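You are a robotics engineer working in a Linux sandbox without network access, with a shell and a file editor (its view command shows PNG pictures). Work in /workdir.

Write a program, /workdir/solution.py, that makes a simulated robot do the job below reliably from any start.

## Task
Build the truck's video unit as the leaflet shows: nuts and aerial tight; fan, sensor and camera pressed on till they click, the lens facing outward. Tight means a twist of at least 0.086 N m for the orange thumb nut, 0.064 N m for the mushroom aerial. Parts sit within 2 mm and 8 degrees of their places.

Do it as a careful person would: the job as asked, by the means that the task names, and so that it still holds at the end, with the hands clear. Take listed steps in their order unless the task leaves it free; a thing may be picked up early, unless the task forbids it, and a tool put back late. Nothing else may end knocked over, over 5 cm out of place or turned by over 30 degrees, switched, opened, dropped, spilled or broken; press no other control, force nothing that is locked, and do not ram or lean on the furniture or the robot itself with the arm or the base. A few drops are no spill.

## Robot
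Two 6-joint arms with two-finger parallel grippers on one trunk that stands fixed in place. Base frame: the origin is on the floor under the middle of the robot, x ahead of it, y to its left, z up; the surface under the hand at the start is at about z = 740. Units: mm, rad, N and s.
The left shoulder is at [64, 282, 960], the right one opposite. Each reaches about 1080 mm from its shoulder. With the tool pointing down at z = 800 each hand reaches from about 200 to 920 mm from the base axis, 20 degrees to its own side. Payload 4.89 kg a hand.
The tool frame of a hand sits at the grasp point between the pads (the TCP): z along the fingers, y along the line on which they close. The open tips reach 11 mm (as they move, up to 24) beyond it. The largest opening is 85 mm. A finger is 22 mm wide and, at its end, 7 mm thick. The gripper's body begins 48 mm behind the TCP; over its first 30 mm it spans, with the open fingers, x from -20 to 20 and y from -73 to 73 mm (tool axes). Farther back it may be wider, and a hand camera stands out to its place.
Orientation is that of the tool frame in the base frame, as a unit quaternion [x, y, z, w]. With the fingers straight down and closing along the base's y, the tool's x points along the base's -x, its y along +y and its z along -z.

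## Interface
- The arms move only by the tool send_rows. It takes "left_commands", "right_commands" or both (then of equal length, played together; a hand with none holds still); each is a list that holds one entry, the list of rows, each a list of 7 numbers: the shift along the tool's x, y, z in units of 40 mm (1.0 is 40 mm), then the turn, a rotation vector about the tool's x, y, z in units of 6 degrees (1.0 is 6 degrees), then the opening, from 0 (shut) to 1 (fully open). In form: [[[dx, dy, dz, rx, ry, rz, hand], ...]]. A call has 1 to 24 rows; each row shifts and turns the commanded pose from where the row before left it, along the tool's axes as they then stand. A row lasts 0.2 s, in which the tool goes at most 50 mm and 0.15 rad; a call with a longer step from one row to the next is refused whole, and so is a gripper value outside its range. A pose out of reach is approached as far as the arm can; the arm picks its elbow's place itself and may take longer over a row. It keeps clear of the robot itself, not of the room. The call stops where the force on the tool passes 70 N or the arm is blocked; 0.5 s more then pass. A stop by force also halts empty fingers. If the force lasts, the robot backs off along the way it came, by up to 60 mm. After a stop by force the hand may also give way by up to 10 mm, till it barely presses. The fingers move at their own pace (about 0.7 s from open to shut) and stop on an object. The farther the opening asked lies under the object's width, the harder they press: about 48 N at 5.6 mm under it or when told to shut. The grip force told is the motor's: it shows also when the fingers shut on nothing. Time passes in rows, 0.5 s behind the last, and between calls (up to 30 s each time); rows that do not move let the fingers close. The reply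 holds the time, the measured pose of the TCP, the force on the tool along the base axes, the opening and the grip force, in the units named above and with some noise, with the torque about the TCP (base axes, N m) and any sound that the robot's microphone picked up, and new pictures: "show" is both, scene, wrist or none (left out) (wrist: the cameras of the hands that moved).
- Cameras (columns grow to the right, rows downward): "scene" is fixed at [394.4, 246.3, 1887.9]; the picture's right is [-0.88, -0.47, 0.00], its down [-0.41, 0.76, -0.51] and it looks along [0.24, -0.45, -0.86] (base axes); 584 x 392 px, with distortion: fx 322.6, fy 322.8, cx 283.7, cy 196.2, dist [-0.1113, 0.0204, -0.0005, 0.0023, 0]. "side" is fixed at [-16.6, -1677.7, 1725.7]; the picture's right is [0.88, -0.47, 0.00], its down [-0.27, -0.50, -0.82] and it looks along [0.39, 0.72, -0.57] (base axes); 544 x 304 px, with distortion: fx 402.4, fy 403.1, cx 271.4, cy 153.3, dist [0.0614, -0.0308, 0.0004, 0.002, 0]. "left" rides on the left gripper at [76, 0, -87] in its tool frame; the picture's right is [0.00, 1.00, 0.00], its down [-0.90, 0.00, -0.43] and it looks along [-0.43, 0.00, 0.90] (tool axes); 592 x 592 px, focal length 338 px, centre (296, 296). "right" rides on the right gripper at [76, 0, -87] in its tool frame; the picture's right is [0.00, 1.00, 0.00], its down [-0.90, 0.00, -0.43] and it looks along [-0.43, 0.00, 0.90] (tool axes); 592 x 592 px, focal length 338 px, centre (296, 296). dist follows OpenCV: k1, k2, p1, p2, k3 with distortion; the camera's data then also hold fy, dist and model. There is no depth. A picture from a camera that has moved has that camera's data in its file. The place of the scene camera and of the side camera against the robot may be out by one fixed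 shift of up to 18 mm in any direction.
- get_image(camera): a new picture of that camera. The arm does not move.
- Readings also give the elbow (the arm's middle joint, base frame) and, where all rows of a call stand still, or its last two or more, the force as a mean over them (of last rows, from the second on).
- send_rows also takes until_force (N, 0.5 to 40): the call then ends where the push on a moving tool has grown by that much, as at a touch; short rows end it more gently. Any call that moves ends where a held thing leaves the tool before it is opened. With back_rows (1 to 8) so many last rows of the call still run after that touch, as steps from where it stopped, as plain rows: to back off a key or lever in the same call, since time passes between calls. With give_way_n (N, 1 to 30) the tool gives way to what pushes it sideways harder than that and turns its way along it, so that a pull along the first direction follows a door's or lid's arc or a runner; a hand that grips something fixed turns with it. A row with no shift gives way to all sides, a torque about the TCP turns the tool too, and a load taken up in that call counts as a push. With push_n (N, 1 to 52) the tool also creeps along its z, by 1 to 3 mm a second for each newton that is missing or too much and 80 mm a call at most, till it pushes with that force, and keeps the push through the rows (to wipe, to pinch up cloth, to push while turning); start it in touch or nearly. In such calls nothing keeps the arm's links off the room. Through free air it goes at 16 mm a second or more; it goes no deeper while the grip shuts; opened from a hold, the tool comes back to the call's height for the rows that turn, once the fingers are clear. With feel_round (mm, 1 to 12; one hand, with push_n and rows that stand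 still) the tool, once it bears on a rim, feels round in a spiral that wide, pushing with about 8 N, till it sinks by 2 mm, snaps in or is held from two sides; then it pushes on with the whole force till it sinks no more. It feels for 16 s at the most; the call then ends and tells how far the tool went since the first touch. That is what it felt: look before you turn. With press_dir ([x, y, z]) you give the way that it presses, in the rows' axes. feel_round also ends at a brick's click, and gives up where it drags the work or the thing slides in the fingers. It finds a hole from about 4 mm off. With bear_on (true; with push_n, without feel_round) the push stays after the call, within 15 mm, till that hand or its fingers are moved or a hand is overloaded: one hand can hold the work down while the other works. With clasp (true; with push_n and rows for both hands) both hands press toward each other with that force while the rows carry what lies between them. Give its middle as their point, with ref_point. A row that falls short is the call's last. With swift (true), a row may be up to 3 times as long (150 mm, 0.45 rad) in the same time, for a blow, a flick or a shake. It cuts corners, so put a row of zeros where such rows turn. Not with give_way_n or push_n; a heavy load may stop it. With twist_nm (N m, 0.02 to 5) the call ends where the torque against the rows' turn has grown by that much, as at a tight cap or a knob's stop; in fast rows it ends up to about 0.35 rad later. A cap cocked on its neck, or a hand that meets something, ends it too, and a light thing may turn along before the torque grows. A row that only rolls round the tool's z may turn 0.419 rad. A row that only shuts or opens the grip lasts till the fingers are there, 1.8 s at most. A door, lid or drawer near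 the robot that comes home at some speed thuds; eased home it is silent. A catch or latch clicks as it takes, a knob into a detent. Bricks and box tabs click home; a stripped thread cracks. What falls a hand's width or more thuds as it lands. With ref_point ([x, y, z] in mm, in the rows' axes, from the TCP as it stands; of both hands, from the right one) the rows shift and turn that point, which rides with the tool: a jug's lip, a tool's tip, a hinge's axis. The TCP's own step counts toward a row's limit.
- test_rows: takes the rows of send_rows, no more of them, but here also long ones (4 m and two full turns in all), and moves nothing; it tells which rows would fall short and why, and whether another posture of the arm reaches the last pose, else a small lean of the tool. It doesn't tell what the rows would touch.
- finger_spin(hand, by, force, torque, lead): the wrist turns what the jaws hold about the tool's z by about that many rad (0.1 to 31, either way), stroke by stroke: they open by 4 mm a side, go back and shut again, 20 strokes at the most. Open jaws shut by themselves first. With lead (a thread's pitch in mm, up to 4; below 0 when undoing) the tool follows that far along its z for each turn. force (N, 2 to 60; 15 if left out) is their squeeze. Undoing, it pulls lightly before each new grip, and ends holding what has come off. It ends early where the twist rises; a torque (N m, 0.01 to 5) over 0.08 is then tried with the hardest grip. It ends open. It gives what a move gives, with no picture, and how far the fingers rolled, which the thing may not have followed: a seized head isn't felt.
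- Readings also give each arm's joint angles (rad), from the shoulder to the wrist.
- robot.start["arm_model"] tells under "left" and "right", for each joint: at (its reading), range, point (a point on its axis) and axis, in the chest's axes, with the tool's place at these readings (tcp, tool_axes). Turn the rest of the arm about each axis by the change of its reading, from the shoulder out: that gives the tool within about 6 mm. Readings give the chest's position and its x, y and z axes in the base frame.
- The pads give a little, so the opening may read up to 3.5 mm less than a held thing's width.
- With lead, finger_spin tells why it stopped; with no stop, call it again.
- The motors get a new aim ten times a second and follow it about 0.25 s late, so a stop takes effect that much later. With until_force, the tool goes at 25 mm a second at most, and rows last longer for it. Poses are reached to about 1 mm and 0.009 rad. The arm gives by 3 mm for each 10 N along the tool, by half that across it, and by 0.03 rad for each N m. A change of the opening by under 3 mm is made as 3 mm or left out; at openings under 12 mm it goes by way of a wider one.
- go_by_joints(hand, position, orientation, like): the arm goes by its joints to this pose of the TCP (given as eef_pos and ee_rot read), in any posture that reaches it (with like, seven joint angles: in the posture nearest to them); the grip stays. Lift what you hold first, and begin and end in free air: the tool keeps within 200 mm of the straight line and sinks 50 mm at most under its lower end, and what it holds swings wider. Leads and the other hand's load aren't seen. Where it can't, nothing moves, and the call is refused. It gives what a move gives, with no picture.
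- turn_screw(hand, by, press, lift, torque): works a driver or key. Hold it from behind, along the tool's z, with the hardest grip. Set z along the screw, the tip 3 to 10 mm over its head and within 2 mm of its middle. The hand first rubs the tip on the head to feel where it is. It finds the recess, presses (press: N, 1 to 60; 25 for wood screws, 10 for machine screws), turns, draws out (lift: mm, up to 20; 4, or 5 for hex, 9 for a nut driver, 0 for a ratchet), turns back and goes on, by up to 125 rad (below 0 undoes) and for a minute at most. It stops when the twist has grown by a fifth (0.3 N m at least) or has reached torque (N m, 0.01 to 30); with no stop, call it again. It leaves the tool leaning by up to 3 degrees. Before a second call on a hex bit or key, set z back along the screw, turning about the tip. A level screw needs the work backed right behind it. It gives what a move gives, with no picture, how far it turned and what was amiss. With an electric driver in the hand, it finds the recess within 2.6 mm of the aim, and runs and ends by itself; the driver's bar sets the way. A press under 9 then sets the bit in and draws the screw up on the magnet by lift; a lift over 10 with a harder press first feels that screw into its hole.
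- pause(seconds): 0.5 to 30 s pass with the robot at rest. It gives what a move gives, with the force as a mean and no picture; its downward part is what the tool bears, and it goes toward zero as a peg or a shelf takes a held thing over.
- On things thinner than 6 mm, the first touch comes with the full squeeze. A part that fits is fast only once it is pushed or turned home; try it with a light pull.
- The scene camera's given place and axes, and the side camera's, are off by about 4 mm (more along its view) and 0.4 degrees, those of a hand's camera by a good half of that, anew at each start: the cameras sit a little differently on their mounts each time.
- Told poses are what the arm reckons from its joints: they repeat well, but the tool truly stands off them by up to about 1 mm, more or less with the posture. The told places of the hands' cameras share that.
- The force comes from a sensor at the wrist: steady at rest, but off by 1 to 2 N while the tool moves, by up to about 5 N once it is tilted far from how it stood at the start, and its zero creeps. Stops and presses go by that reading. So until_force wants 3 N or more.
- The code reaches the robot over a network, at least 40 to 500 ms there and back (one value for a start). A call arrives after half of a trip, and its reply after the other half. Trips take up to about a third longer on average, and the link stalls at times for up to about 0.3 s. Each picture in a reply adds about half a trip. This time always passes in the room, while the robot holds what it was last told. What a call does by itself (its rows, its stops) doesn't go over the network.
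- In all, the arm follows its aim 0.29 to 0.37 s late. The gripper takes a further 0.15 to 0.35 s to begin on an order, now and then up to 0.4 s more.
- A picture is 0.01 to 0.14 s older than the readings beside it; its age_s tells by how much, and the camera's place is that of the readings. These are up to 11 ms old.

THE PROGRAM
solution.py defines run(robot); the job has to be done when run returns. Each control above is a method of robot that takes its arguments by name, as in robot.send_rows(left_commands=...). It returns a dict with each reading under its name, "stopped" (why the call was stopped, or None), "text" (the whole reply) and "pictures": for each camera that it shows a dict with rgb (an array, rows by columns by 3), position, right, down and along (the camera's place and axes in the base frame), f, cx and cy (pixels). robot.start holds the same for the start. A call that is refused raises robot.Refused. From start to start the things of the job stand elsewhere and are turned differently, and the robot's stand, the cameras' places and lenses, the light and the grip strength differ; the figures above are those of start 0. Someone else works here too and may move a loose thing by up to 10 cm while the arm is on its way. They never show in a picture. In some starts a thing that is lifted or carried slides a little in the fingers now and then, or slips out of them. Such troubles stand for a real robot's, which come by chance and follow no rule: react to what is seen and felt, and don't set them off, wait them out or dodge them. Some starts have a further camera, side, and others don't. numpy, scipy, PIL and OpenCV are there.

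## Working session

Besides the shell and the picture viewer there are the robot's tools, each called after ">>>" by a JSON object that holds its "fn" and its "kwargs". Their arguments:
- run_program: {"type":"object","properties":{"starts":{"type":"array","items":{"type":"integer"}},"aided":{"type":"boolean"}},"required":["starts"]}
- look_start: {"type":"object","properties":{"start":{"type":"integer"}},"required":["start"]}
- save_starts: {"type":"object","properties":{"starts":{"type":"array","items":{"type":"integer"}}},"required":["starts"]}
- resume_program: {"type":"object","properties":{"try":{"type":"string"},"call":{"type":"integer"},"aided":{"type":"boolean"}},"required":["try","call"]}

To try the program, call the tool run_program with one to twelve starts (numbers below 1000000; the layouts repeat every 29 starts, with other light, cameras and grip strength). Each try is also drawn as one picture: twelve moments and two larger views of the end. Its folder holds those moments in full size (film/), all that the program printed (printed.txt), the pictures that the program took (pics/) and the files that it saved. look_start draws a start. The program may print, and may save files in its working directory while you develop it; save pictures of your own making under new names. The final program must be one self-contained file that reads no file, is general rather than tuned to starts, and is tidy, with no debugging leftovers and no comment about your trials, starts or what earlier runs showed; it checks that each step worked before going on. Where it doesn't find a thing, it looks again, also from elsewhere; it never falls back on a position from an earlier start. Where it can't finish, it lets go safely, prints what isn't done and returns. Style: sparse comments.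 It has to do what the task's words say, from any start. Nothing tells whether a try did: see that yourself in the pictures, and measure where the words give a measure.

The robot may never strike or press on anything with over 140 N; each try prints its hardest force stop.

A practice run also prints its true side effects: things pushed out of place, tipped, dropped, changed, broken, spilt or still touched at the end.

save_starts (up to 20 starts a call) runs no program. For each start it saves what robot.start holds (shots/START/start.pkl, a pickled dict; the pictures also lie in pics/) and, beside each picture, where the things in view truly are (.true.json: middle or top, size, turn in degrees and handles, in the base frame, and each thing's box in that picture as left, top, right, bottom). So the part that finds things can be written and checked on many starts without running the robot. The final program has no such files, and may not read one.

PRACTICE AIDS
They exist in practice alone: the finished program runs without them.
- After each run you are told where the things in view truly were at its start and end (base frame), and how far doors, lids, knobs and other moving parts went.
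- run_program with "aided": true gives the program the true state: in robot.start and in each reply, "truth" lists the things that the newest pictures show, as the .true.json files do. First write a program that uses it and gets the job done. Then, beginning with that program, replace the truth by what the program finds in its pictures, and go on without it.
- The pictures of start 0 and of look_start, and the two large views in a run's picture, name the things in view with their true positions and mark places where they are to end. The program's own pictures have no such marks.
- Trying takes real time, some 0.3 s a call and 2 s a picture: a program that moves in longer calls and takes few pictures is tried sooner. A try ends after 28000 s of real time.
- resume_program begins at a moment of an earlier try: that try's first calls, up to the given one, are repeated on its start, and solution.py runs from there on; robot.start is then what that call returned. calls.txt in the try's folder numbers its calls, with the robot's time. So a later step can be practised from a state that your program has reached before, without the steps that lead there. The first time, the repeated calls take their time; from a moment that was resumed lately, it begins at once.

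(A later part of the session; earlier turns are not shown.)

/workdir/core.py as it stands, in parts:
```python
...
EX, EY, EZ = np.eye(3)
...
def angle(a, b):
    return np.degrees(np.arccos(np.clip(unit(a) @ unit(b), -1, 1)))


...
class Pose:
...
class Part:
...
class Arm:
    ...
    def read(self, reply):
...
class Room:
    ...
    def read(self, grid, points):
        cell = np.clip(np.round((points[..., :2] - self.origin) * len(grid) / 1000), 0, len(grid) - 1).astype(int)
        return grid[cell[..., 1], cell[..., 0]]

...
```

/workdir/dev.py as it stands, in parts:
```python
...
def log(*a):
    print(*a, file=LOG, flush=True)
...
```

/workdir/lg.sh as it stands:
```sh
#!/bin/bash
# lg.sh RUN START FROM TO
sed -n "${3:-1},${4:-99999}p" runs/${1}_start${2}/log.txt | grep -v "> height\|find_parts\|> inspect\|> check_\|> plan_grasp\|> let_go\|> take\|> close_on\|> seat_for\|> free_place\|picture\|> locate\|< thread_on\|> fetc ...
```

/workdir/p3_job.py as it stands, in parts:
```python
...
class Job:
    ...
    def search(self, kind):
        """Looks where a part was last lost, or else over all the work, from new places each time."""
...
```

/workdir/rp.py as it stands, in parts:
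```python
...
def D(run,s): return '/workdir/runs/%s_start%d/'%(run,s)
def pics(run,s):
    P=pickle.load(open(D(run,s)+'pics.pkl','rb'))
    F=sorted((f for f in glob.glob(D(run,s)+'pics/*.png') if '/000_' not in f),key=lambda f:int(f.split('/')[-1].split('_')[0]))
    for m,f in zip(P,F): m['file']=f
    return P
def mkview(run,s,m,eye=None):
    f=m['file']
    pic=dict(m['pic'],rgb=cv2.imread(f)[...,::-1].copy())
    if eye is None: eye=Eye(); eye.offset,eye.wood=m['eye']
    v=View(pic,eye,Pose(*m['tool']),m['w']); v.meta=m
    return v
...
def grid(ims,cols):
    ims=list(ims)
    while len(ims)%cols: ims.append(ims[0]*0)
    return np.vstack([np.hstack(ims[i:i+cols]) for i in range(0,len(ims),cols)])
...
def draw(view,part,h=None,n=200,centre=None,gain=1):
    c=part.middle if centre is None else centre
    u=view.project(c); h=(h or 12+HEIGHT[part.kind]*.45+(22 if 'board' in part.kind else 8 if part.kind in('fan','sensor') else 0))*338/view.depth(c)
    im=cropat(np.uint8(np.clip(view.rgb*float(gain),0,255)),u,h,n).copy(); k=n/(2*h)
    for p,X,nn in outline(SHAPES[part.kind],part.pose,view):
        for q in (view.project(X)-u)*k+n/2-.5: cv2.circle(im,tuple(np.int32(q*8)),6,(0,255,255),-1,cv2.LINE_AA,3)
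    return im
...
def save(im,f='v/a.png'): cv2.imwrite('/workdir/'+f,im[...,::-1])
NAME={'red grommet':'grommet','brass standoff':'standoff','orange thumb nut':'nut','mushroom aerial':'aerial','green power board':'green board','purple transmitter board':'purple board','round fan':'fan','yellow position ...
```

```bash
cd /workdir; for s in 0 21 26; do echo == $s; n=$(grep -n "> thread_on \[Step('aerial" runs/011_start$s/log.txt | head -1 | cut -d: -f1); W=260 ./lg.sh 011 $s $((n-1)) $((n+(s==26?40:95))) | grep -v "^#[0-9]* t[0-9.]* \(left\|right\)=[0-9]* -> .*w[0-9.]* $" | uniq; done
```

```text
== 0
< close_on <aerial -15.3 0.0 33.2 ax[ 0.77 -0. -0.64] s0.00 low5.6>
> thread_on [Step('aerial', 62, 17, 4, 6.5, 12)]
< seat_for [P(62.0 17.0 6.5|z[0. 0. 1.] h-30), 0]
< check_hold <aerial -15.3 -0.2 33.3 ax[ 0.74 -0.01 -0.68] s0.34 low4.9>
< check_mount P(715.2 60.0 751.8|z[0. 0. 1.] h-91) yaw -91.07 True
#660 t1307.0 left=6 until_force=8 -> [731.3, 11.6, 828.5] F[-1.1, 0.1, 6.3] w21.1 
< height 9.48
#661 t1308.6 left=2 until_force=8 -> [730.7, 12.1, 828.3] F[0.5, -1.4, 3.6] w21.1 stopped in row 2: TOUCH
< height 9.26
#662 t1310.5 left=5 push_n=12 -> [731.4, 12.0, 828.2] F[-2.4, 1.1, 11.2] w21.1 T[0.45, 0.06, -0.04] 
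< height 9.19
#663 t1327.5 left=2 push_n=8 feel_round=4 -> [731.5, 11.6, 828.0] F[0.3, 1.7, 10.4] w21.1 T[0.2, 0.07, -0.13] the left tool went since the first touch: [0.1, -0.5, -0.1]
< height 8.97
> confirm [Step('aerial', 62, 17, 4, 6.5, 12), P(62.0 17.0 6.5|z[0. 0. 1.] h-30)]
< check_mount P(715.0 60.0 751.8|z[0. 0. 1.] h-91) yaw -90.66 True
> sits [<aerial 731.8 -1.4 792.3 ax[-0.02 -0.04 1. ] s0.65 low758.5>, P(731.3 -2.2 758.3|z[0. 0. 1.] h-121)]
< sits True
> tighten [Step('aerial', 62, 17, 4, 6.5, 12)]
#675 t1343.4 left=7 until_force=5 -> [731.6, -2.1, 833.4] F[0.6, -0.4, 1.8] w29.7 
#677 t1348.9 left=12 push_n=5 twist_nm=0.064 -> [730.4, -3.7, 833.1] F[-1.1, -2.7, 4.3] w21.4 T[0.03, 0.08, -0.03] 
#684 t1429.4 finger_spin hand=left by=18 force=30 torque=0.096 lead=0.5 -> [730.8, -3.0, 834.0] F[-0.7, -0.6, 1.3] w32.3 T[0.1, -0.1, -0.03] fingers rolled: 14.853 | strokes: 7 | stopped: the twist at the wrist rose to the torque asked for
#688 t1445.8 finger_spin hand=left by=3 force=30 torque=0.096 lead=0.5 -> [731.0, -1.9, 833.6] F[0.0, -0.5, 1.5] w32.3 T[0.09, -0.02, -0.03] fingers rolled: 0.017 | strokes: 2 | stopped: the twist at the wrist rose to the torque asked for
> withdraw []
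== 21
< close_on <aerial -14.9 0.0 33.3 ax[ 0.77 -0. -0.64] s0.00 low5.6>
> thread_on [Step('aerial', 62, 17, 4, 6.5, 12)]
< seat_for [P(62.0 17.0 6.5|z[0. 0. 1.] h150), 0]
< check_hold <aerial -13.4 0.0 33.3 ax[ 0.73 0. -0.69] s0.34 low4.7>
< check_mount P(767.0 54.9 751.2|z[-0. -0. 1.] h-90) yaw -90.28 True
#628 t1194.4 right=6 until_force=8 -> [780.8, -22.2, 825.9] F[1.3, 1.1, 3.7] w21.7 
< height 8.69
#629 t1195.5 right=2 until_force=8 -> [780.9, -22.4, 825.8] F[0.2, 0.9, 9.6] w21.7 
< height 8.63
#630 t1197.2 right=5 push_n=12 -> [781.0, -22.5, 825.7] F[0.4, 1.1, 11.5] w21.7 T[0.01, 0.31, 0.14] 
< height 8.54
> confirm [Step('aerial', 62, 17, 4, 6.5, 12), P(62.0 17.0 6.5|z[0. 0. 1.] h150)]
< check_mount P(766.9 55.0 751.2|z[-0. -0. 1.] h-90) yaw -90.05 True
> sits [<aerial 784.0 -7.8 790.8 ax[-0. -0.02 1. ] s0.45 low757.2>, P(783.9 -7.0 757.7|z[-0. -0. 1.] h60)]
< sits True
> tighten [Step('aerial', 62, 17, 4, 6.5, 12)]
#644 t1218.0 right=7 until_force=5 -> [784.2, -6.3, 833.3] F[0.0, -0.4, 0.5] w28.9 
#646 t1222.8 right=12 push_n=5 twist_nm=0.064 -> [784.4, -6.9, 832.6] F[-0.9, -1.8, 4.5] w22.0 T[0.22, -0.06, -0.03] 
#654 t1301.6 finger_spin hand=right by=18 force=30 torque=0.096 lead=0.5 -> [785.3, -6.0, 831.8] F[-0.1, 0.2, 1.0] w32.5 T[-0.03, -0.01, -0.02] fingers rolled: 14.923 | strokes: 7 | stopped: the twist at the wrist rose to the torque asked for
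#656 t1315.0 finger_spin hand=right by=3 force=30 torque=0.096 lead=0.5 -> [783.5, -7.1, 832.7] F[0.0, -0.4, 0.5] w32.5 T[0.07, 0.02, -0.01] fingers rolled: 0.017 | strokes: 2 | stopped: the twist at the wrist rose to the torque asked for
> withdraw []
== 26
< close_on <aerial -14.8 0.0 33.3 ax[ 0.77 -0. -0.64] s0.00 low5.6>
> thread_on [Step('aerial', 62, 17, 4, 6.5, 12)]
< seat_for [P(62.0 17.0 6.5|z[0. 0. 1.] h160), 0]
< check_hold <aerial -14.1 0.0 33.3 ax[ 0.73 -0.01 -0.68] s0.28 low4.8>
< check_mount P(665.8 55.4 751.1|z[-0. -0. 1.] h-90) yaw -90.22 True
#619 t1156.8 right=6 until_force=8 -> [683.0, -21.6, 826.8] F[0.9, 1.2, 5.5] w21.2 
< height 9.27
#620 t1158.1 right=2 until_force=8 -> [683.1, -21.6, 826.8] F[1.0, 2.2, 4.3] w21.2 stopped in row 2 (right hand): TOUCH
< height 9.27
#621 t1160.1 right=5 push_n=12 -> [683.2, -21.8, 826.7] F[-0.2, 1.5, 12.1] w21.2 T[-0.27, 0.11, 0.15] 
< height 9.22
#622 t1177.0 right=2 push_n=8 feel_round=4 -> [682.9, -22.0, 826.6] F[3.8, 2.1, 11.2] w21.2 T[-0.23, -0.03, 0.09] the right tool went since the first touch: [-0.1, -0.5, 0.0]
< height 9.11
< seat_for [P(62.0 17.0 6.5|z[0. 0. 1.] h160), 0]
< check_hold <aerial -14.3 -0.0 33.3 ax[ 0.73 -0.01 -0.69] s0.21 low4.7>
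< check_mount P(665.8 55.4 751.1|z[-0. -0. 1.] h-90) yaw -90.22 False
> find_mount_again []
```

```bash
cd /workdir; s=21; n=$(grep -n "> thread_on \[Step('nut" runs/011_start$s/log.txt | head -1 | cut -d: -f1); W=260 ./lg.sh 011 $s $((n-1)) $((n+75)) | uniq
```

```text
< close_on <nut 1.8 0.0 23.0 ax[ 0.76 -0. -0.64] s0.00 low10.4>
> thread_on [Step('nut', -20, -20, 28, 31, 40)]
< seat_for [P(-20.0 -20.0 31.0|z[0. 0. 1.] h90), 0]
#375 t506.1 right=3 -> [783.5, -123.6, 833.7] F[0.0, -0.2, -0.9] w15.6 
#376 t511.4 right=23 -> [683.6, 56.1, 830.1] F[0.2, 0.5, -1.0] w15.6 
< check_hold <nut 1.7 -0.3 23.0 ax[ 0.75 -0. -0.66] s0.49 low10.3>
< check_mount P(764.2 56.1 751.2|z[-0. 0. 1.] h-90) yaw -89.78 True
#379 t513.8 right=2 -> [725.5, 75.6, 830.6] F[0.1, -0.2, -1.0] w15.6 
#380 t514.7 right=1 -> [725.3, 75.3, 822.7] F[0.6, 0.3, -0.5] w15.6 
#381 t516.6 right=6 until_force=8 -> [726.0, 75.9, 810.2] F[0.4, -0.4, -0.9] w15.6 
< height 35.18
#382 t517.8 right=2 until_force=8 -> [726.0, 75.8, 805.8] F[0.4, -0.5, 0.4] w15.6 
< height 30.86
#383 t519.1 right=1 -> [725.9, 75.8, 804.6] F[0.5, 0.1, -0.6] w23.6 
> confirm [Step('nut', -20, -20, 28, 31, 40), P(-20.0 -20.0 31.0|z[0. 0. 1.] h90)]
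#384 t520.2 right=2 -> [725.8, 75.6, 830.6] F[0.5, -0.1, -1.0] w23.6 
#385 t525.7 right=24 -> [743.0, 51.8, 843.4] F[0.4, 0.1, -0.2] w85.1 
#386 t529.5 right=15 -> [753.4, 36.8, 851.9] F[0.1, 0.4, 0.6] w85.1 
< check_mount P(764.6 56.3 751.2|z[-0. -0. 1.] h-90) yaw -89.93 True
> sits [<nut 744.5 76.0 791.7 ax[-0. -0.01 1. ] s0.43 low781.6>, P(744.6 76.3 782.2|z[-0. -0. 1.] h0)]
< sits True
> tighten [Step('nut', -20, -20, 28, 31, 40)]
#389 t536.4 right=24 -> [745.7, 70.0, 837.0] F[0.6, 0.1, 0.4] w23.2 
#390 t538.0 right=4 -> [744.3, 75.7, 834.5] F[0.4, 0.0, 0.2] w23.2 
#391 t538.9 right=1 -> [744.3, 75.8, 830.1] F[0.5, 0.2, 0.7] w22.8 
#392 t539.8 right=1 -> [745.1, 76.3, 829.4] F[0.6, 0.3, 0.4] w23.2 
#393 t540.7 right=1 -> [744.4, 76.0, 830.3] F[0.6, 0.2, 0.6] w23.2 
#394 t542.2 right=4 until_force=5 -> [744.8, 76.0, 818.1] F[0.5, 0.2, 0.8] w22.8 
#395 t543.7 right=1 -> [744.8, 75.9, 818.2] F[0.5, 0.7, 0.9] w16.0 
#396 t546.9 right=12 push_n=5 twist_nm=0.086 -> [744.7, 76.1, 817.8] F[0.6, 0.7, 4.1] w16.0 T[-0.11, 0.15, 0.0] 
#397 t548.2 right=1 -> [744.5, 76.2, 815.8] F[0.2, 0.4, 0.8] w22.8 
#398 t549.1 right=1 -> [744.4, 76.2, 817.7] F[-0.3, -0.1, 0.6] w22.8 
#399 t612.1 finger_spin hand=right by=18 force=30 torque=0.129 lead=0.5 -> [744.1, 75.4, 816.2] F[-0.1, 0.3, 0.4] w24.9 T[-0.06, 0.01, -0.01] fingers rolled: 16.581 | strokes: 6
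#400 t613.0 right=1 -> [745.0, 75.9, 818.1] F[-0.2, 0.1, 0.1] w24.9 
#401 t613.9 right=1 -> [744.3, 76.6, 818.0] F[0.3, 0.4, 0.1] w24.9 
#402 t677.2 finger_spin hand=right by=18 force=30 torque=0.129 lead=0.5 -> [743.1, 75.4, 818.0] F[0.0, -0.1, 0.0] w24.3 T[0.04, -0.01, 0.01] fingers rolled: 15.708 | strokes: 6
#403 t678.1 right=1 -> [745.1, 76.6, 818.1] F[0.0, -0.2, -0.2] w24.3 
#404 t679.0 right=1 -> [745.1, 76.5, 818.1] F[0.2, 0.0, -0.1] w24.3 
#405 t679.9 right=1 -> [744.0, 75.9, 818.0] F[0.1, -0.3, -0.3] w24.3 
#406 t680.8 right=1 -> [745.2, 76.7, 818.1] F[0.4, 0.0, -0.4] w24.3 
#407 t681.7 right=1 -> [744.1, 75.8, 818.4] F[0.5, -0.1, 0.5] w24.3 
#408 t682.6 right=1 -> [745.1, 76.6, 818.2] F[0.5, 0.0, 0.3] w24.3 
#409 t707.9 finger_spin hand=right by=18 force=30 torque=0.129 lead=0.5 -> [744.6, 76.4, 818.3] F[0.2, 0.1, 0.3] w24.3 T[-0.01, 0.03, -0.02] fingers rolled: 1.85 | strokes: 3 | stopped: the twist at the wrist rose to the torque asked for
#410 t708.8 right=1 -> [744.6, 76.4, 818.4] F[0.1, 0.1, 0.0] w24.3 
#411 t721.4 finger_spin hand=right by=3 force=30 torque=0.129 lead=0.5 -> [744.1, 76.3, 818.8] F[0.2, 0.0, 0.2] w24.3 T[0.02, 0.04, 0.0] fingers rolled: 0.017 | strokes: 2 | stopped: the twist at the wrist rose to the torque asked for
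CHECKPOINT call 411 step 11 t721 cpu 20
> install [11]
#412 t722.5 right=2 -> [744.3, 76.3, 899.7] F[0.3, 0.0, -0.9] w24.3 
#413 t726.1 right=14 -> [431.0, -430.0, 1049.8] F[0.6, 0.0, 0.5] w24.3 
#414 t729.4 left=12 -> [729.1, 78.4, 845.1] F[-0.5, -0.7, 0.5] w85.1 
#417 t731.7 left=2 -> [661.3, 49.5, 845.2] F[0.3, -0.4, 0.1] w85.1 
> note 
< note [<nut 662.7 76.4 753.7 ax[-0.35 0.94 -0. ] s0.51 low745.7>]
< inspect [<nut 662.7 76.4 753.7 ax[-0.35 0.94 -0. ] s0.51 low745.7>]
< locate <nut 662.7 76.4 753.7 ax[-0.35 0.94 -0. ] s0.51 low745.7> truth [662.0, 77.0, 754.0] tilt 90 yaw -159.0
```

```bash
cd /workdir; cat > t.py <<'E'
from rp import *
import sys
ims=[]
for s in (0,13,21,26):
    P=pics('011',s)
    for m in P:
        if len(m['placed'])<15 or not m['ctx'] : continue
        T=[t for t in m['truth'] if 'aerial' in t['name']]
        if m['ctx'][-1] in('thread_on','confirm') and T:
            v=mkview('011',s,m); t=T[0]
            h=Part('aerial',Pose(*m['tool'])*Pose(*m['held'][1:])) if m['held'] else None
            print(s,m['n'],m['ctx'][-1],t['centre'],t['foot_top_z'],t['tilt'],t['size'],h and (h.middle,h.pose.t[2],angle(h.axis,EZ)),m['mount'][1])
            if len(ims)<6: ims.append(draw(v,h) if 0 else v.rgb)
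            if m['ctx'][-1]=='confirm': break
save(cv2.resize(grid(ims,3),None,fx=.8,fy=.8))
E
python t.py
```

```text
0 653 thread_on [715.0, 149.0, 841.0] [807.0, 875.0] 3 [22.0, 22.0, 67.0] (array([716.23, 150.29, 843.67]), np.float64(810.1663017173219), np.float64(0.1897361227984061)) [714.72  59.65 751.81]
0 668 confirm [731.0, -5.0, 792.0] [758.0, 825.0] 0 [22.0, 22.0, 67.0] None [715.16  60.04 751.81]
13 640 thread_on [663.0, -36.0, 841.0] [807.0, 875.0] 2 [22.0, 22.0, 67.0] (array([663.55, -36.19, 842.22]), np.float64(808.7184796275662), np.float64(0.433556716942209)) [662.9   51.84 750.  ]
13 649 thread_on [648.0, -28.0, 839.0] [805.0, 872.0] 1 [22.0, 22.0, 67.0] (array([649.34, -28.45, 841.05]), np.float64(807.5461945613431), np.float64(0.48141176862568114)) [665.58  52.74 750.  ]
13 664 confirm [682.0, -11.0, 779.0] [746.0, 813.0] 0 [22.0, 22.0, 67.0] None [665.58  52.74 750.  ]
21 623 thread_on [749.0, -35.0, 843.0] [809.0, 876.0] 1 [22.0, 22.0, 67.0] (array([749.67, -34.69, 843.42]), np.float64(809.9215391791785), np.float64(0.023554835377305114)) [766.69  52.92 751.2 ]
21 635 confirm [784.0, -8.0, 792.0] [758.0, 825.0] 0 [22.0, 22.0, 67.0] None [766.99  54.92 751.2 ]
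26 616 thread_on [668.0, -32.0, 842.0] [808.0, 876.0] 1 [22.0, 22.0, 67.0] (array([667.55, -33.  , 843.53]), np.float64(810.0291903647303), np.float64(0.19111034512930808)) [667.11  56.23 751.08]
26 626 thread_on [666.0, -28.0, 841.0] [807.0, 874.0] 1 [22.0, 22.0, 67.0] (array([665.46, -28.42, 842.99]), np.float64(809.4933192991514), np.float64(0.34928808728591354)) [665.76  55.36 751.08]
26 641 confirm [682.0, -7.0, 779.0] [746.0, 813.0] 0 [22.0, 22.0, 67.0] None [665.76  55.36 751.08]
```

View /workdir/v/a.png

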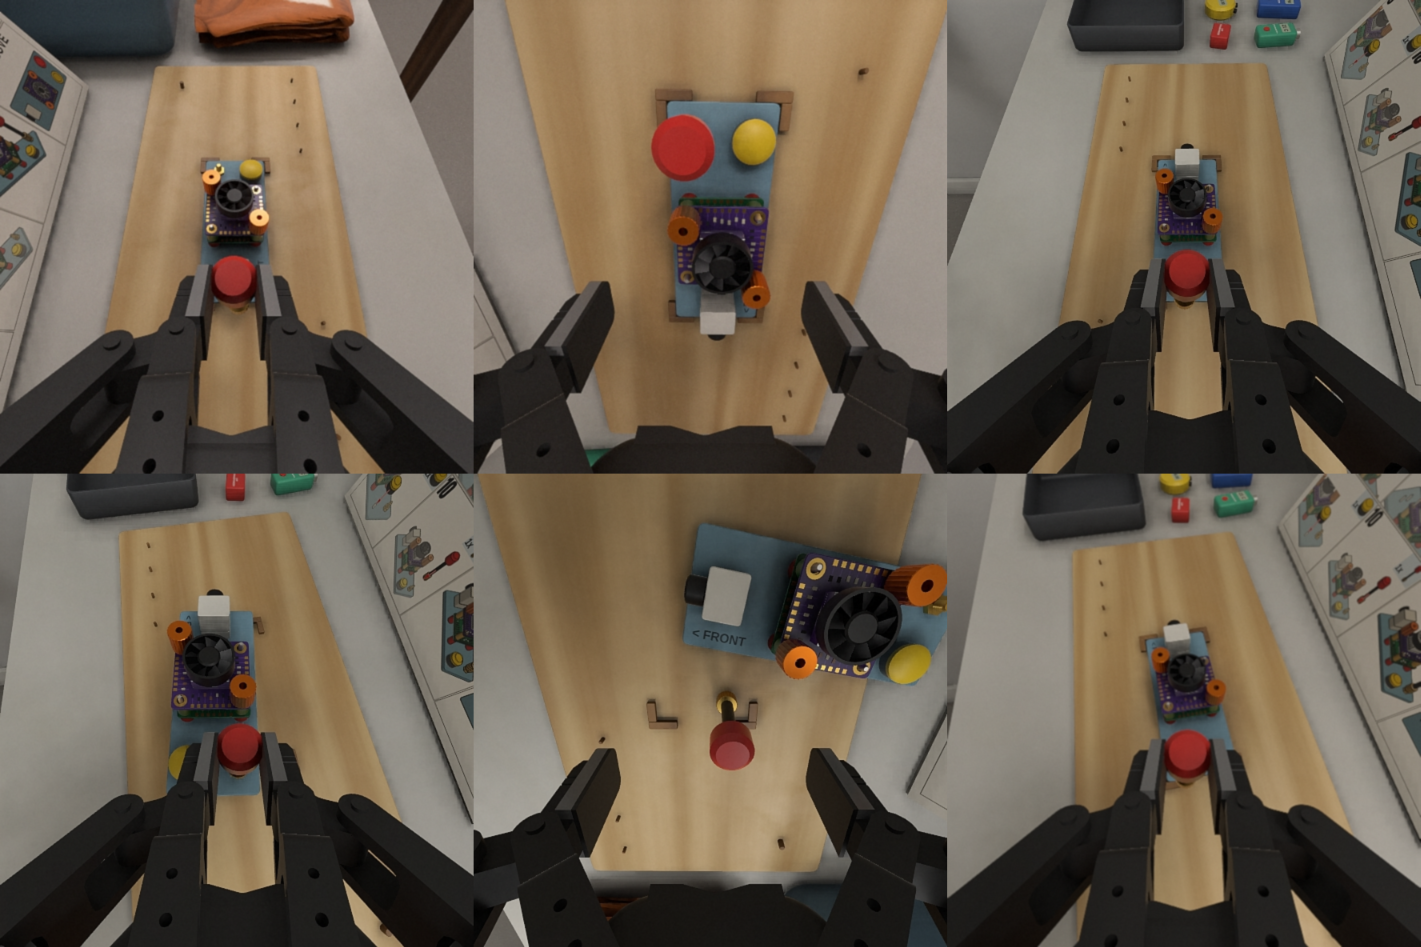

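```bash
cd /workdir; cat > tr.sh <<'E'
#!/bin/bash
# tr.sh RUN START PATTERN BEFORE AFTER [nth]
n=$(grep -n "$3" runs/${1}_start$2/log.txt | sed -n "${6:-1}p" | cut -d: -f1); f=$((n-$4)); [ $f -lt 1 ] && f=1
./lg.sh $1 $2 $f $((n+$5)) | grep -v "^> note\|^< inspect\|^> sits" | uniq
E
chmod +x tr.sh; W=200 ./tr.sh 011 0 "TROUBLE the purple" 135 5
```

```text
#286 t393.2 right=1 -> [694.2, 35.8, 787.3] F[-0.6, -0.2, 1.3] w16.5 
> confirm [Step('standoff', 20, -20, 12, 12, 33.3), P(20.0 -20.0 12.0|z[0. 0. 1.] h-10)]
#287 t394.5 right=2 -> [694.0, 35.6, 828.7] F[-1.0, 0.1, 0.1] w16.5 
#288 t396.4 right=2 -> [704.5, 13.9, 830.4] F[-1.4, 0.7, 0.0] w85.1 
< check_mount P(714.3 55.3 750.3|z[0. 0. 1.] h-90) yaw -90.10 True
< sits True
CHECKPOINT call 290 step 9 t398 cpu 15
> install [9]
#291 t400.9 right=11 -> [870.9, -111.0, 843.8] F[-1.0, -0.4, 0.3] w85.1 
#294 t403.5 right=2 -> [803.0, -81.4, 843.2] F[-0.2, 0.4, -0.1] w85.1 
< note [<purple board 802.8 -111.8 751.3 ax[0. 0. 1.] s0.43 low745.3>, <aerial 875.3 -20.3 749.2 ax[-0.11 -0.99 0.06] s0.30 low739.3>, <nut 788.0 -170.0 753.3 ax[-0.06 -1. 0. ] s0.38 low745.3>]
< locate <purple board 802.8 -111.8 751.3 ax[0. 0. 1.] s0.43 low745.3> truth [803.0, -111.0, 756.0] tilt 0 yaw -170.0
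< plan_grasp G(P(802.8 -111.8 773.2|z[-0. -0. -1.] h-171) w24 cost2.6 risk0.0)
#297 t408.2 right=2 -> [803.2, -111.2, 828.3] F[-0.6, 0.6, 0.5] w31.4 
#298 t409.2 right=1 -> [803.2, -110.9, 784.6] F[-0.8, 0.0, 0.2] w31.4 
#299 t410.2 right=1 -> [803.5, -111.6, 785.3] F[-0.5, 0.1, 0.3] w31.4 
#300 t412.1 right=5 until_force=4 -> [803.0, -112.0, 772.3] F[-0.9, -0.4, 0.7] w31.4 
#301 t413.5 right=1 -> [803.0, -112.0, 772.4] F[-0.7, -0.5, 0.7] w24.1 
< close_on <purple board 0.1 0.0 21.1 ax[ 0. -0. -1.] s0.00 low15.1>
> thread_on [Step('purple board', 0, 0, 26, 26, 40)]
< seat_for [P(0.0 0.0 26.0|z[0. 0. 1.] h0), 0]
#302 t415.0 right=3 -> [803.1, -112.0, 831.3] F[-0.6, -0.1, -0.4] w24.1 
#303 t418.2 right=12 -> [714.8, 14.7, 831.7] F[-0.1, -0.5, -0.2] w24.1 
< check_hold <purple board 0.4 0.3 21.2 ax[ 0.13 -0. -0.99] s0.49 low13.7>
< check_mount P(714.2 55.6 750.3|z[-0. 0. 1.] h-90) yaw -90.15 True
#306 t420.7 right=1 -> [715.6, 15.2, 835.0] F[-0.1, -0.4, -0.4] w24.1 
#307 t421.8 right=1 -> [714.5, 52.8, 831.8] F[-0.9, 0.3, -0.3] w24.1 
#308 t422.9 right=1 -> [714.5, 52.8, 823.5] F[-1.0, 0.6, -0.4] w24.1 
#309 t423.9 right=1 -> [714.3, 52.8, 824.3] F[-1.1, 0.5, -0.2] w24.1 
#310 t425.0 right=1 -> [714.5, 52.9, 825.4] F[-1.2, 0.9, 0.0] w24.1 
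#311 t426.0 right=1 -> [713.8, 52.4, 825.3] F[-1.0, 0.7, 0.1] w24.1 
#312 t428.1 right=6 until_force=8 -> [713.9, 52.3, 813.5] F[-0.5, 0.4, -0.2] w24.1 
< height 36.26
#313 t430.3 right=7 push_n=12 -> [714.2, 51.8, 808.9] F[-1.0, 0.6, 11.2] w24.1 T[-0.25, 0.04, 0.01] 
< height 31.65
#314 t447.4 right=2 push_n=8 feel_round=4 -> [714.1, 51.6, 809.0] F[0.0, 1.7, 7.0] w24.1 T[-0.11, 0.06, -0.06] the right tool went since the first touch: [-0.1, -0.2, 0.0]
< height 31.75
< seat_for [P(0.0 0.0 26.0|z[0. 0. 1.] h0), 0]
#315 t448.7 right=2 -> [713.1, 51.0, 832.2] F[-0.5, 0.4, -0.6] w24.1 
#316 t449.8 right=1 -> [712.8, 9.6, 832.2] F[-1.1, 0.7, -0.5] w24.1 
< check_hold <purple board 0.4 0.1 21.2 ax[ 0.16 -0. -0.99] s0.47 low13.4>
< check_mount P(713.4 55.3 750.3|z[-0. 0. 1.] h-90) yaw -90.11 True
#319 t452.3 right=1 -> [712.3, 50.8, 831.8] F[-1.2, -0.4, -0.9] w24.1 
#320 t453.3 right=1 -> [712.0, 50.9, 823.8] F[-0.9, -0.3, 0.2] w24.1 
#321 t454.3 right=1 -> [712.9, 51.4, 824.9] F[-1.3, 0.0, -0.1] w24.1 
#322 t455.4 right=1 -> [713.9, 51.9, 824.8] F[-0.7, 0.4, -0.4] w24.1 
#323 t456.4 right=1 -> [713.9, 51.9, 824.8] F[-0.8, 0.1, -0.7] w24.1 
#324 t457.4 right=1 -> [712.9, 51.3, 825.7] F[-1.2, 0.3, -0.3] w24.1 
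#325 t458.5 right=1 -> [712.9, 51.3, 825.7] F[-1.5, 0.0, -0.5] w24.1 
#326 t460.5 right=6 until_force=8 -> [713.3, 51.5, 812.7] F[-0.8, 0.4, -0.2] w24.1 
< height 35.53
#327 t462.8 right=7 push_n=12 -> [714.1, 51.6, 809.1] F[-3.2, -0.2, 11.3] w24.1 T[-0.35, -0.1, -0.05] 
< height 31.91
#328 t479.8 right=2 push_n=8 feel_round=4 -> [714.1, 51.1, 809.4] F[0.1, 1.1, 6.9] w24.1 T[-0.14, -0.05, -0.02] the right tool went since the first touch: [-0.1, -0.7, 0.1]
< height 32.23
< seat_for [P(0.0 0.0 26.0|z[0. 0. 1.] h0), 0]
#329 t481.1 right=2 -> [713.3, 50.8, 831.8] F[-0.5, 0.4, -1.2] w24.1 
#330 t482.2 right=1 -> [712.7, 9.2, 832.1] F[-0.7, 0.6, -0.4] w24.1 
< check_hold <purple board 0.2 0.2 21.2 ax[ 0.16 -0. -0.99] s0.46 low13.4>
< check_mount P(713.8 55.7 750.3|z[-0. 0. 1.] h-91) yaw -91.17 True
#333 t484.7 right=1 -> [712.8, 51.8, 832.1] F[-0.9, 0.2, -0.6] w24.1 
#334 t485.7 right=1 -> [712.8, 52.1, 823.9] F[-1.5, 0.2, -0.3] w24.1 
#335 t486.8 right=1 -> [712.9, 51.8, 825.0] F[-1.0, 0.5, -0.3] w24.1 
#336 t487.8 right=1 -> [713.9, 52.3, 824.8] F[-1.3, 0.4, -0.6] w24.1 
#337 t489.9 right=6 until_force=8 -> [713.8, 52.3, 812.6] F[-0.9, 0.0, -0.3] w24.1 
< height 35.38
#338 t492.1 right=7 push_n=12 -> [714.3, 52.3, 809.2] F[-3.2, -0.9, 11.5] w24.1 T[-0.29, -0.03, -0.06] 
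< height 31.96
#339 t509.1 right=2 push_n=8 feel_round=4 -> [714.1, 52.3, 809.3] F[-0.8, 2.3, 7.7] w24.1 T[-0.16, -0.1, -0.15] the right tool went since the first touch: [-0.2, 0.0, 0.1]
< height 32.08
> put_aside []
< free_place P(710.7 -94.3 745.3|z[ 0. -0. 1.] h-90)
> set_down [P(710.7 -94.3 745.3|z[ 0. -0. 1.] h-90)]
#340 t510.4 right=2 -> [713.5, 50.8, 832.4] F[-1.0, 0.1, -1.1] w24.1 
#341 t512.1 right=4 -> [708.4, -99.2, 832.0] F[-1.0, 0.5, -0.1] w24.1 
< check_hold <purple board 0.1 0.1 21.2 ax[ 0.15 0. -0.99] s0.45 low13.5>
#344 t514.7 right=2 -> [707.9, -99.2, 783.0] F[-1.0, 0.5, -0.1] w24.1 
#345 t516.2 right=7 until_force=3 -> [708.3, -99.2, 778.4] F[-0.6, -0.1, 0.1] w24.1 stopped in row 4 (right hand): TOUCH
#346 t518.1 right=1 -> [708.2, -99.3, 778.4] F[-0.9, 0.2, -0.4] w30.7 
< set_down <purple board 708.4 -95.8 751.3 ax[ 0.01 -0. 1. ] s1.00 low745.1>
!!! TROUBLE the purple board did not go onto its pin
> recover []
#347 t519.5 right=3 -> [708.0, -99.1, 831.9] F[-0.7, -0.4, -0.7] w30.7 
CHECKPOINT call 347 step 9 t520 cpu 18
> install [9]
```

```bash
cd /workdir; export W=200; ./tr.sh 011 13 "TROUBLE the hand met" 14 28; echo; ./tr.sh 011 21 "TROUBLE the hand met" 14 28
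```

```text
#251 t339.7 right=12 -> [834.9, -142.8, 844.2] F[-0.1, 0.0, -0.8] w85.3 
#254 t342.4 right=2 -> [765.4, -170.6, 843.9] F[0.2, 0.3, -0.6] w85.3 
< note [<aerial 765.4 -135.6 751.2 ax[ 0.99 0.16 -0.03] s0.51 low739.2>, <standoff 787.9 -194.1 746.0 ax[-0. -0. 1.] s0.37 low739.0>, <standoff 789.1 -65.5 746.0 ax[ 0. -0. 1.] s0.41 low739.0>]
< locate <standoff 787.9 -194.1 746.0 ax[-0. -0. 1.] s0.37 low739.0> truth [787.0, -194.0, 747.0] tilt 0 yaw 155.0
< plan_grasp G(P(787.9 -194.1 765.8|z[ 0. 0. -1.] h165) w10 cost9.9 risk7.6)
#257 t347.6 right=8 -> [786.8, -191.5, 828.7] F[-0.1, 0.7, -0.2] w16.7 
#258 t349.7 right=10 until_force=5 -> [786.3, -191.1, 807.1] F[-0.5, 0.2, 0.5] w16.7 stopped in row 7 (right hand): TOUCH
!!! TROUBLE the hand met something near the standoff
> recover []
#259 t350.9 right=2 -> [786.8, -191.1, 830.0] F[-0.5, 0.2, -0.7] w16.7 
CHECKPOINT call 259 step 7 t351 cpu 13
> install [7]
#260 t353.5 right=9 -> [827.9, -9.7, 845.6] F[-0.1, -0.7, -0.6] w85.3 
#263 t356.9 right=2 -> [764.8, -48.3, 845.6] F[0.1, -0.1, -0.3] w85.3 
< note [<aerial 765.2 -135.4 751.6 ax[ 0.99 0.17 -0.02] s0.45 low740.0>, <camera 750.7 51.6 759.0 ax[0. 0. 1.] s0.48 low745.0>, <nut 676.8 -44.5 753.0 ax[ 0.98 0.22 -0. ] s0.49 low745.0>, <standoff 78
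< locate <standoff 789.1 -65.5 746.0 ax[-0. -0. 1.] s0.31 low739.0> truth [788.0, -66.0, 747.0] tilt 0 yaw 142.0
< plan_grasp G(P(795.1 -65.3 765.8|z[ 0. 0. -1.] h-179) w10 cost10.0 risk0.0)
#266 t362.6 right=7 -> [795.3, -66.2, 830.6] F[-0.1, 0.0, -0.7] w16.5 
#267 t363.7 right=2 -> [794.9, -65.8, 783.4] F[0.2, 0.7, 0.0] w16.5 
#268 t365.7 right=6 until_force=4 -> [794.8, -65.8, 766.4] F[0.1, -0.4, -0.2] w16.5 
#269 t367.1 right=1 -> [794.8, -65.8, 766.6] F[0.2, -0.8, 0.0] w9.7 
< close_on <standoff 5.6 -0.0 20.6 ax[ 0. 0. -1.] s0.00 low13.6>
> thread_on [Step('standoff', -20, 20, 12, 12, 33.3)]
< seat_for [P(-20.0 20.0 12.0|z[0. 0. 1.] h90), 0]
#270 t368.5 right=3 -> [794.8, -65.7, 834.5] F[-0.1, 0.4, -0.9] w9.7 

#280 t378.8 right=14 -> [931.0, -156.4, 844.3] F[0.4, 0.2, 0.3] w85.1 
#283 t382.0 right=2 -> [861.8, -182.6, 842.9] F[0.6, -0.2, 0.3] w85.1 
< note [<nut 849.0 -166.1 754.2 ax[-0.99 0.11 0. ] s0.42 low746.2>, <standoff 884.3 -204.1 745.2 ax[-0.36 0.93 -0. ] s0.32 low740.2>]
< locate <standoff 884.3 -204.1 745.2 ax[-0.36 0.93 -0. ] s0.32 low740.2> truth [884.0, -205.0, 745.0] tilt 90 yaw 21.0
< plan_grasp G(P(883.3 -205.4 767.9|z[ 0.11 -0.11 -0.99] h110) w10 cost15.5 risk5.3)
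#286 t388.6 right=15 -> [881.9, -205.6, 832.8] F[0.1, 0.3, 0.2] w17.3 
#287 t390.8 right=11 until_force=5 -> [882.1, -205.4, 805.6] F[-0.2, 0.4, 0.6] w17.3 stopped in row 8 (right hand): TOUCH
!!! TROUBLE the hand met something near the standoff
> recover []
#288 t391.9 right=2 -> [882.3, -205.5, 834.6] F[-0.2, 0.0, -0.3] w17.3 
CHECKPOINT call 288 step 8 t392 cpu 16
> install [8]
#289 t396.0 right=17 -> [923.3, -148.6, 847.4] F[-0.4, -0.2, -0.1] w85.1 
#292 t398.4 right=2 -> [859.7, -187.3, 846.1] F[-0.3, 0.3, -0.1] w85.1 
< note [<nut 848.9 -166.1 754.2 ax[-0.99 0.11 0. ] s0.43 low746.2>, <standoff 884.1 -204.2 745.2 ax[-0.36 0.93 0. ] s0.31 low740.2>]
< locate <standoff 884.1 -204.2 745.2 ax[-0.36 0.93 0. ] s0.31 low740.2> truth [884.0, -205.0, 745.0] tilt 90 yaw 21.0
< plan_grasp G(P(883.3 -205.5 767.7|z[ 0.1 -0.11 -0.99] h111) w10 cost20.0 risk1.1)
#295 t404.4 right=16 -> [883.0, -205.7, 835.2] F[0.0, -0.1, -0.3] w17.7 
#296 t407.3 right=11 until_force=5 -> [883.0, -205.7, 781.8] F[0.1, 0.2, 0.3] w17.7 
#297 t408.2 right=1 -> [883.0, -205.7, 782.1] F[0.2, -0.2, 0.3] w17.7 
#298 t409.9 right=5 until_force=4 -> [883.1, -205.4, 767.4] F[0.3, 0.1, -0.2] w17.7 
#299 t411.4 right=1 -> [883.1, -205.4, 767.5] F[0.5, 0.4, -0.2] w10.1 
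< close_on <standoff 3.9 0.0 22.0 ax[ 0.99 -0. -0.14] s0.00 low16.0>
> slant []
< free_place P(802.0 -160.8 751.2|z[-0.87 0.5 0. ] h60)
```

```bash
cd /workdir; cat > t.py <<'E'
from rp import *
import sys
RN={v:k for k,v in NAME.items()}
# held estimate after check_hold (from the log) against the truth
for s in (0,13,21,26):
    L=open(D('011',s)+'log.txt').read().split('\n')
    P={m['n']:m for m in pics('011',s)}
    last=None
    for l in L:
        g=re.search(r'#(\d+) picture',l)
        if g: last=P[int(g.group(1))]
        if '< check_hold' in l:
            k=last['held'][0]; tool=Pose(*last['tool'])
            f=[float(x) for x in re.findall(r'-?\d+\.\d*',l.split('<')[2])]
            mid,ax=tool(f[:3]),tool.R@f[3:6]
            pr=Part(k,tool*Pose(*last['held'][1:]))
            T=[t for t in last['truth'] if t['name']==RN[k]]
            if not T: continue
            t=min(T,key=lambda t:np.linalg.norm(mid-t['centre']))
            if k not in('grommet','standoff') or abs(t['tilt']-angle(ax,EZ))>3: print(s,last['n'],k[:7],'tilt true %d prior %.0f fit %.0f'%(t['tilt'],angle(pr.axis,EZ),angle(ax,EZ)),'s',f[6],'prior',np.round(pr.middle-t['centre'],1),'fit',np.round(mid-t['centre'],1))
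E
python t.py
```

```text
0 172 green b tilt true 0 prior 0 fit 5 s 0.5 prior [-0.1  1.   1. ] fit [0.1 2.  0.7]
0 305 purple  tilt true 0 prior 0 fit 7 s 0.49 prior [-0.5 -0.1 -1.5] fit [-0.2  0.1 -1.6]
0 318 purple  tilt true 7 prior 0 fit 2 s 0.47 prior [ 0.2 -0.2 -1. ] fit [-0.  -0.1 -1.1]
0 332 purple  tilt true 8 prior 0 fit 0 s 0.46 prior [ 0.7 -0.2 -1.7] fit [ 0.8 -0.4 -1.7]
0 343 purple  tilt true 8 prior 1 fit 1 s 0.45 prior [-0.   0.4 -1. ] fit [-0.1  0.4 -1. ]
0 382 purple  tilt true 0 prior 0 fit 1 s 0.54 prior [ 0.3  0.  -4.3] fit [ 0.7 -0.3 -4.3]
0 405 nut tilt true 90 prior 90 fit 93 s 0.45 prior [-0.1 -0.2 -0.2] fit [ 0.8 -0.3 -0.2]
0 416 nut tilt true 0 prior 0 fit 1 s 0.65 prior [ 0.8 -0.5 -0.4] fit [ 0.8 -1.3 -0.3]
0 464 nut tilt true 94 prior 90 fit 89 s 0.34 prior [ 1.4 -0.   1. ] fit [1.6 1.6 1.1]
0 482 nut tilt true 90 prior 90 fit 92 s 0.37 prior [0.4 0.2 0.6] fit [0.7 1.4 0.6]
0 493 nut tilt true 0 prior 0 fit 1 s 0.55 prior [ 0.6  1.3 -1.3] fit [ 1.4  1.9 -1.2]
0 538 fan tilt true 0 prior 0 fit 0 s 0.46 prior [-0.6  1.2  1.2] fit [0.  1.5 1.1]
0 570 camera tilt true 1 prior 0 fit 0 s 0.46 prior [ 0.6 -5.5  1. ] fit [ 0.8 -2.   1. ]
0 607 sensor tilt true 4 prior 1 fit 3 s 0.41 prior [1.1 0.1 2.6] fit [1.3 0.8 2.3]
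0 642 aerial tilt true 86 prior 87 fit 86 s 0.56 prior [ 0.6 -1.2  1.1] fit [0.7 0.9 1. ]
0 653 aerial tilt true 3 prior 0 fit 3 s 0.34 prior [1.2 1.3 2.7] fit [1.4 1.3 2.6]
13 178 green b tilt true 0 prior 0 fit 0 s 0.56 prior [ 0.1 -0.9  0.1] fit [-1.4  0.3  0.1]
13 347 purple  tilt true 1 prior 0 fit 1 s 0.6 prior [ 0.7  0.  -5. ] fit [ 1.4  0.1 -5. ]
13 372 nut tilt true 90 prior 90 fit 96 s 0.48 prior [ 1.1  0.9 -0.3] fit [ 1.2  0.7 -0.4]
13 394 nut tilt true 90 prior 90 fit 92 s 0.43 prior [ 0.  -0.7  0.3] fit [-1.5 -1.2  0.3]
13 407 nut tilt true 0 prior 0 fit 1 s 0.5 prior [-0.8  0.7 -2.2] fit [-2.2 -0.4 -1.3]
13 460 nut tilt true 90 prior 90 fit 92 s 0.44 prior [0.6 1.  0.2] fit [-0.9  0.9  0.1]
13 472 nut tilt true 1 prior 0 fit 1 s 0.4 prior [-0.2 -0.7 -1. ] fit [-1.2 -0.1 -0.6]
13 513 fan tilt true 0 prior 0 fit 0 s 0.48 prior [-1.7 -0.5  0. ] fit [-1.2 -0.6 -0. ]
13 544 camera tilt true 1 prior 0 fit 1 s 0.4 prior [-0.1 -6.  -0.1] fit [-1.3 -5.4 -0.1]
13 580 sensor tilt true 3 prior 0 fit 0 s 0.55 prior [-0.9 -0.9  2.6] fit [-1.5 -0.4  2.7]
13 610 aerial tilt true 88 prior 87 fit 86 s 0.65 prior [ 1.6  0.4 -1.3] fit [ 2.1  0.3 -1.2]
13 628 aerial tilt true 86 prior 87 fit 86 s 0.6 prior [ 1.1 -0.5  0.1] fit [ 1.7 -0.2 -0. ]
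13 640 aerial tilt true 2 prior 0 fit 3 s 0.36 prior [ 0.5 -0.2  1.2] fit [0.9 0.8 2.3]
13 649 aerial tilt true 1 prior 0 fit 1 s 0.27 prior [ 1.3 -0.4  2. ] fit [1.4 0.1 2.5]
13 691 aerial tilt true 0 prior 0 fit 1 s 0.45 prior [ 0.9  0.2 -0.7] fit [ 1.4  0.3 -0.7]
13 732 aerial tilt true 0 prior 0 fit 0 s 0.43 prior [ 1.3  0.6 -1.6] fit [ 1.5  0.7 -1.6]
21 180 green b tilt true 0 prior 0 fit 0 s 0.56 prior [-0.1  1.  -0.1] fit [ 0.6 -0.  -0. ]
21 208 standof tilt true 0 prior 0 fit 4 s 0.44 prior [0.6 0.7 0.1] fit [1.3 1.  0.1]
21 239 standof tilt true 0 prior 0 fit 4 s 0.31 prior [ 0.3  1.  -0. ] fit [0.4 1.  0. ]
21 314 standof tilt true 180 prior 0 fit 1 s 0.18 prior [-0.1  1.3  0. ] fit [-0.1  1.4  0.1]
21 341 purple  tilt true 0 prior 0 fit 1 s 0.5 prior [-0.1  0.7 -3.6] fit [ 0.1  1.5 -3.6]
21 367 nut tilt true 91 prior 90 fit 94 s 0.45 prior [0.7 0.4 0.8] fit [1.7 1.1 1. ]
21 378 nut tilt true 0 prior 0 fit 1 s 0.49 prior [ 0.4  0.1 -0.9] fit [ 0.4  0.4 -1. ]
21 428 nut tilt true 90 prior 90 fit 93 s 0.49 prior [ 0.3 -0.6 -0.3] fit [ 0.1 -1.1 -0.3]
21 439 nut tilt true 1 prior 0 fit 1 s 0.45 prior [-0.5 -0.5 -2.3] fit [-0.4 -0.2 -2. ]
21 487 fan tilt true 0 prior 0 fit 0 s 0.45 prior [-0.3  1.1 -0.1] fit [ 0.5 -0.2 -0.2]
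21 521 camera tilt true 1 prior 1 fit 1 s 0.4 prior [-0.1 -4.6 -0.6] fit [ 0.3 -6.4 -0.7]
21 557 sensor tilt true 3 prior 0 fit 5 s 0.51 prior [-0.6 -0.1  2. ] fit [0.9 0.3 1.9]
21 591 aerial tilt true 85 prior 86 fit 85 s 0.48 prior [0.5 0.4 0.8] fit [0.3 0.8 0.7]
21 610 aerial tilt true 86 prior 87 fit 86 s 0.42 prior [1.2 0.5 0.1] fit [ 0.3  0.8 -0. ]
21 623 aerial tilt true 1 prior 0 fit 3 s 0.34 prior [0.7 0.3 0.4] fit [0.8 1.3 1.6]
26 185 green b tilt true 0 prior 0 fit 1 s 0.55 prior [ 1.4  0.4 -0.7] fit [ 1.5  1.  -0.8]
26 237 standof tilt true 0 prior 0 fit 6 s 0.28 prior [-0.1  0.3 -0.2] fit [-0.4 -0.5 -0.2]
26 263 standof tilt true 0 prior 0 fit 4 s 0.39 prior [-0.6  0.1 -0.3] fit [ 0.3 -0.3 -0.3]
26 293 standof tilt true 90 prior 90 fit 93 s 0.45 prior [ 0.1  0.1 -0.4] fit [ 0.7  0.4 -0.4]
26 331 purple  tilt true 0 prior 0 fit 1 s 0.43 prior [-0.6 -0.3 -4.1] fit [-0.1 -0.8 -4.1]
26 358 nut tilt true 89 prior 89 fit 93 s 0.41 prior [-0.5  0.3 -0.2] fit [-1.2 -0.6 -0.1]
26 375 nut tilt true 0 prior 0 fit 1 s 0.55 prior [-0.1 -0.1 -1.7] fit [ 0.4 -0.4 -1.2]
26 424 nut tilt true 90 prior 90 fit 91 s 0.56 prior [ 0.1  0.  -0.3] fit [ 1.7  1.3 -0.6]
26 435 nut tilt true 0 prior 0 fit 1 s 0.47 prior [-0.4  0.2 -2.7] fit [ 1.5  0.3 -1.4]
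26 480 fan tilt true 0 prior 0 fit 0 s 0.46 prior [ 1.1 -1.  -0.8] fit [ 1.2  0.  -0.8]
26 510 camera tilt true 0 prior 0 fit 1 s 0.39 prior [-0.3 -5.8 -0.3] fit [ 0.8 -5.3 -0.4]
26 544 sensor tilt true 8 prior 0 fit 5 s 0.57 prior [0.6 1.  2.5] fit [0.7 0.4 2.5]
26 569 sensor tilt true 7 prior 0 fit 2 s 0.56 prior [-1.  -0.9  2.9] fit [2.  1.5 2.9]
26 605 aerial tilt true 86 prior 87 fit 85 s 0.3 prior [-0.8 -0.2  1.2] fit [-1.  -0.7  1. ]
26 616 aerial tilt true 1 prior 0 fit 3 s 0.28 prior [-0.5 -1.   1.5] fit [-0.5 -0.5  2.1]
26 626 aerial tilt true 1 prior 0 fit 0 s 0.21 prior [-0.5 -0.4  2. ] fit [-0.6 -0.6  1.8]
26 670 aerial tilt true 1 prior 1 fit 0 s 0.19 prior [-0.1 -1.   0.6] fit [ 0.6 -1.6  0.6]
26 713 aerial tilt true 86 prior 87 fit 87 s 0.32 prior [ 0.1 -0.5  1.1] fit [ 0.3 -0.3  0.7]
26 731 aerial tilt true 86 prior 87 fit 87 s 0.33 prior [-0.3  0.1  0.6] fit [-0.6 -0.6  0.6]
26 755 aerial tilt true 86 prior 87 fit 85 s 0.27 prior [ 0.2 -0.5  1.3] fit [-0.2 -0.6  1.1]
26 767 aerial tilt true 1 prior 0 fit 3 s 0.24 prior [ 0.8 -0.2  0.6] fit [0.3 0.1 1.3]
26 810 aerial tilt true 1 prior 0 fit 1 s 0.26 prior [-0.3 -0.6 -0. ] fit [-0.1 -0.7 -0.1]
26 854 aerial tilt true 89 prior 87 fit 89 s 0.41 prior [ 0.5  0.4 -0.4] fit [ 0.  -0.  -0.6]
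26 865 aerial tilt true 1 prior 0 fit 2 s 0.33 prior [-0.7 -0.9  1.1] fit [-0.7 -1.3  1.1]
```

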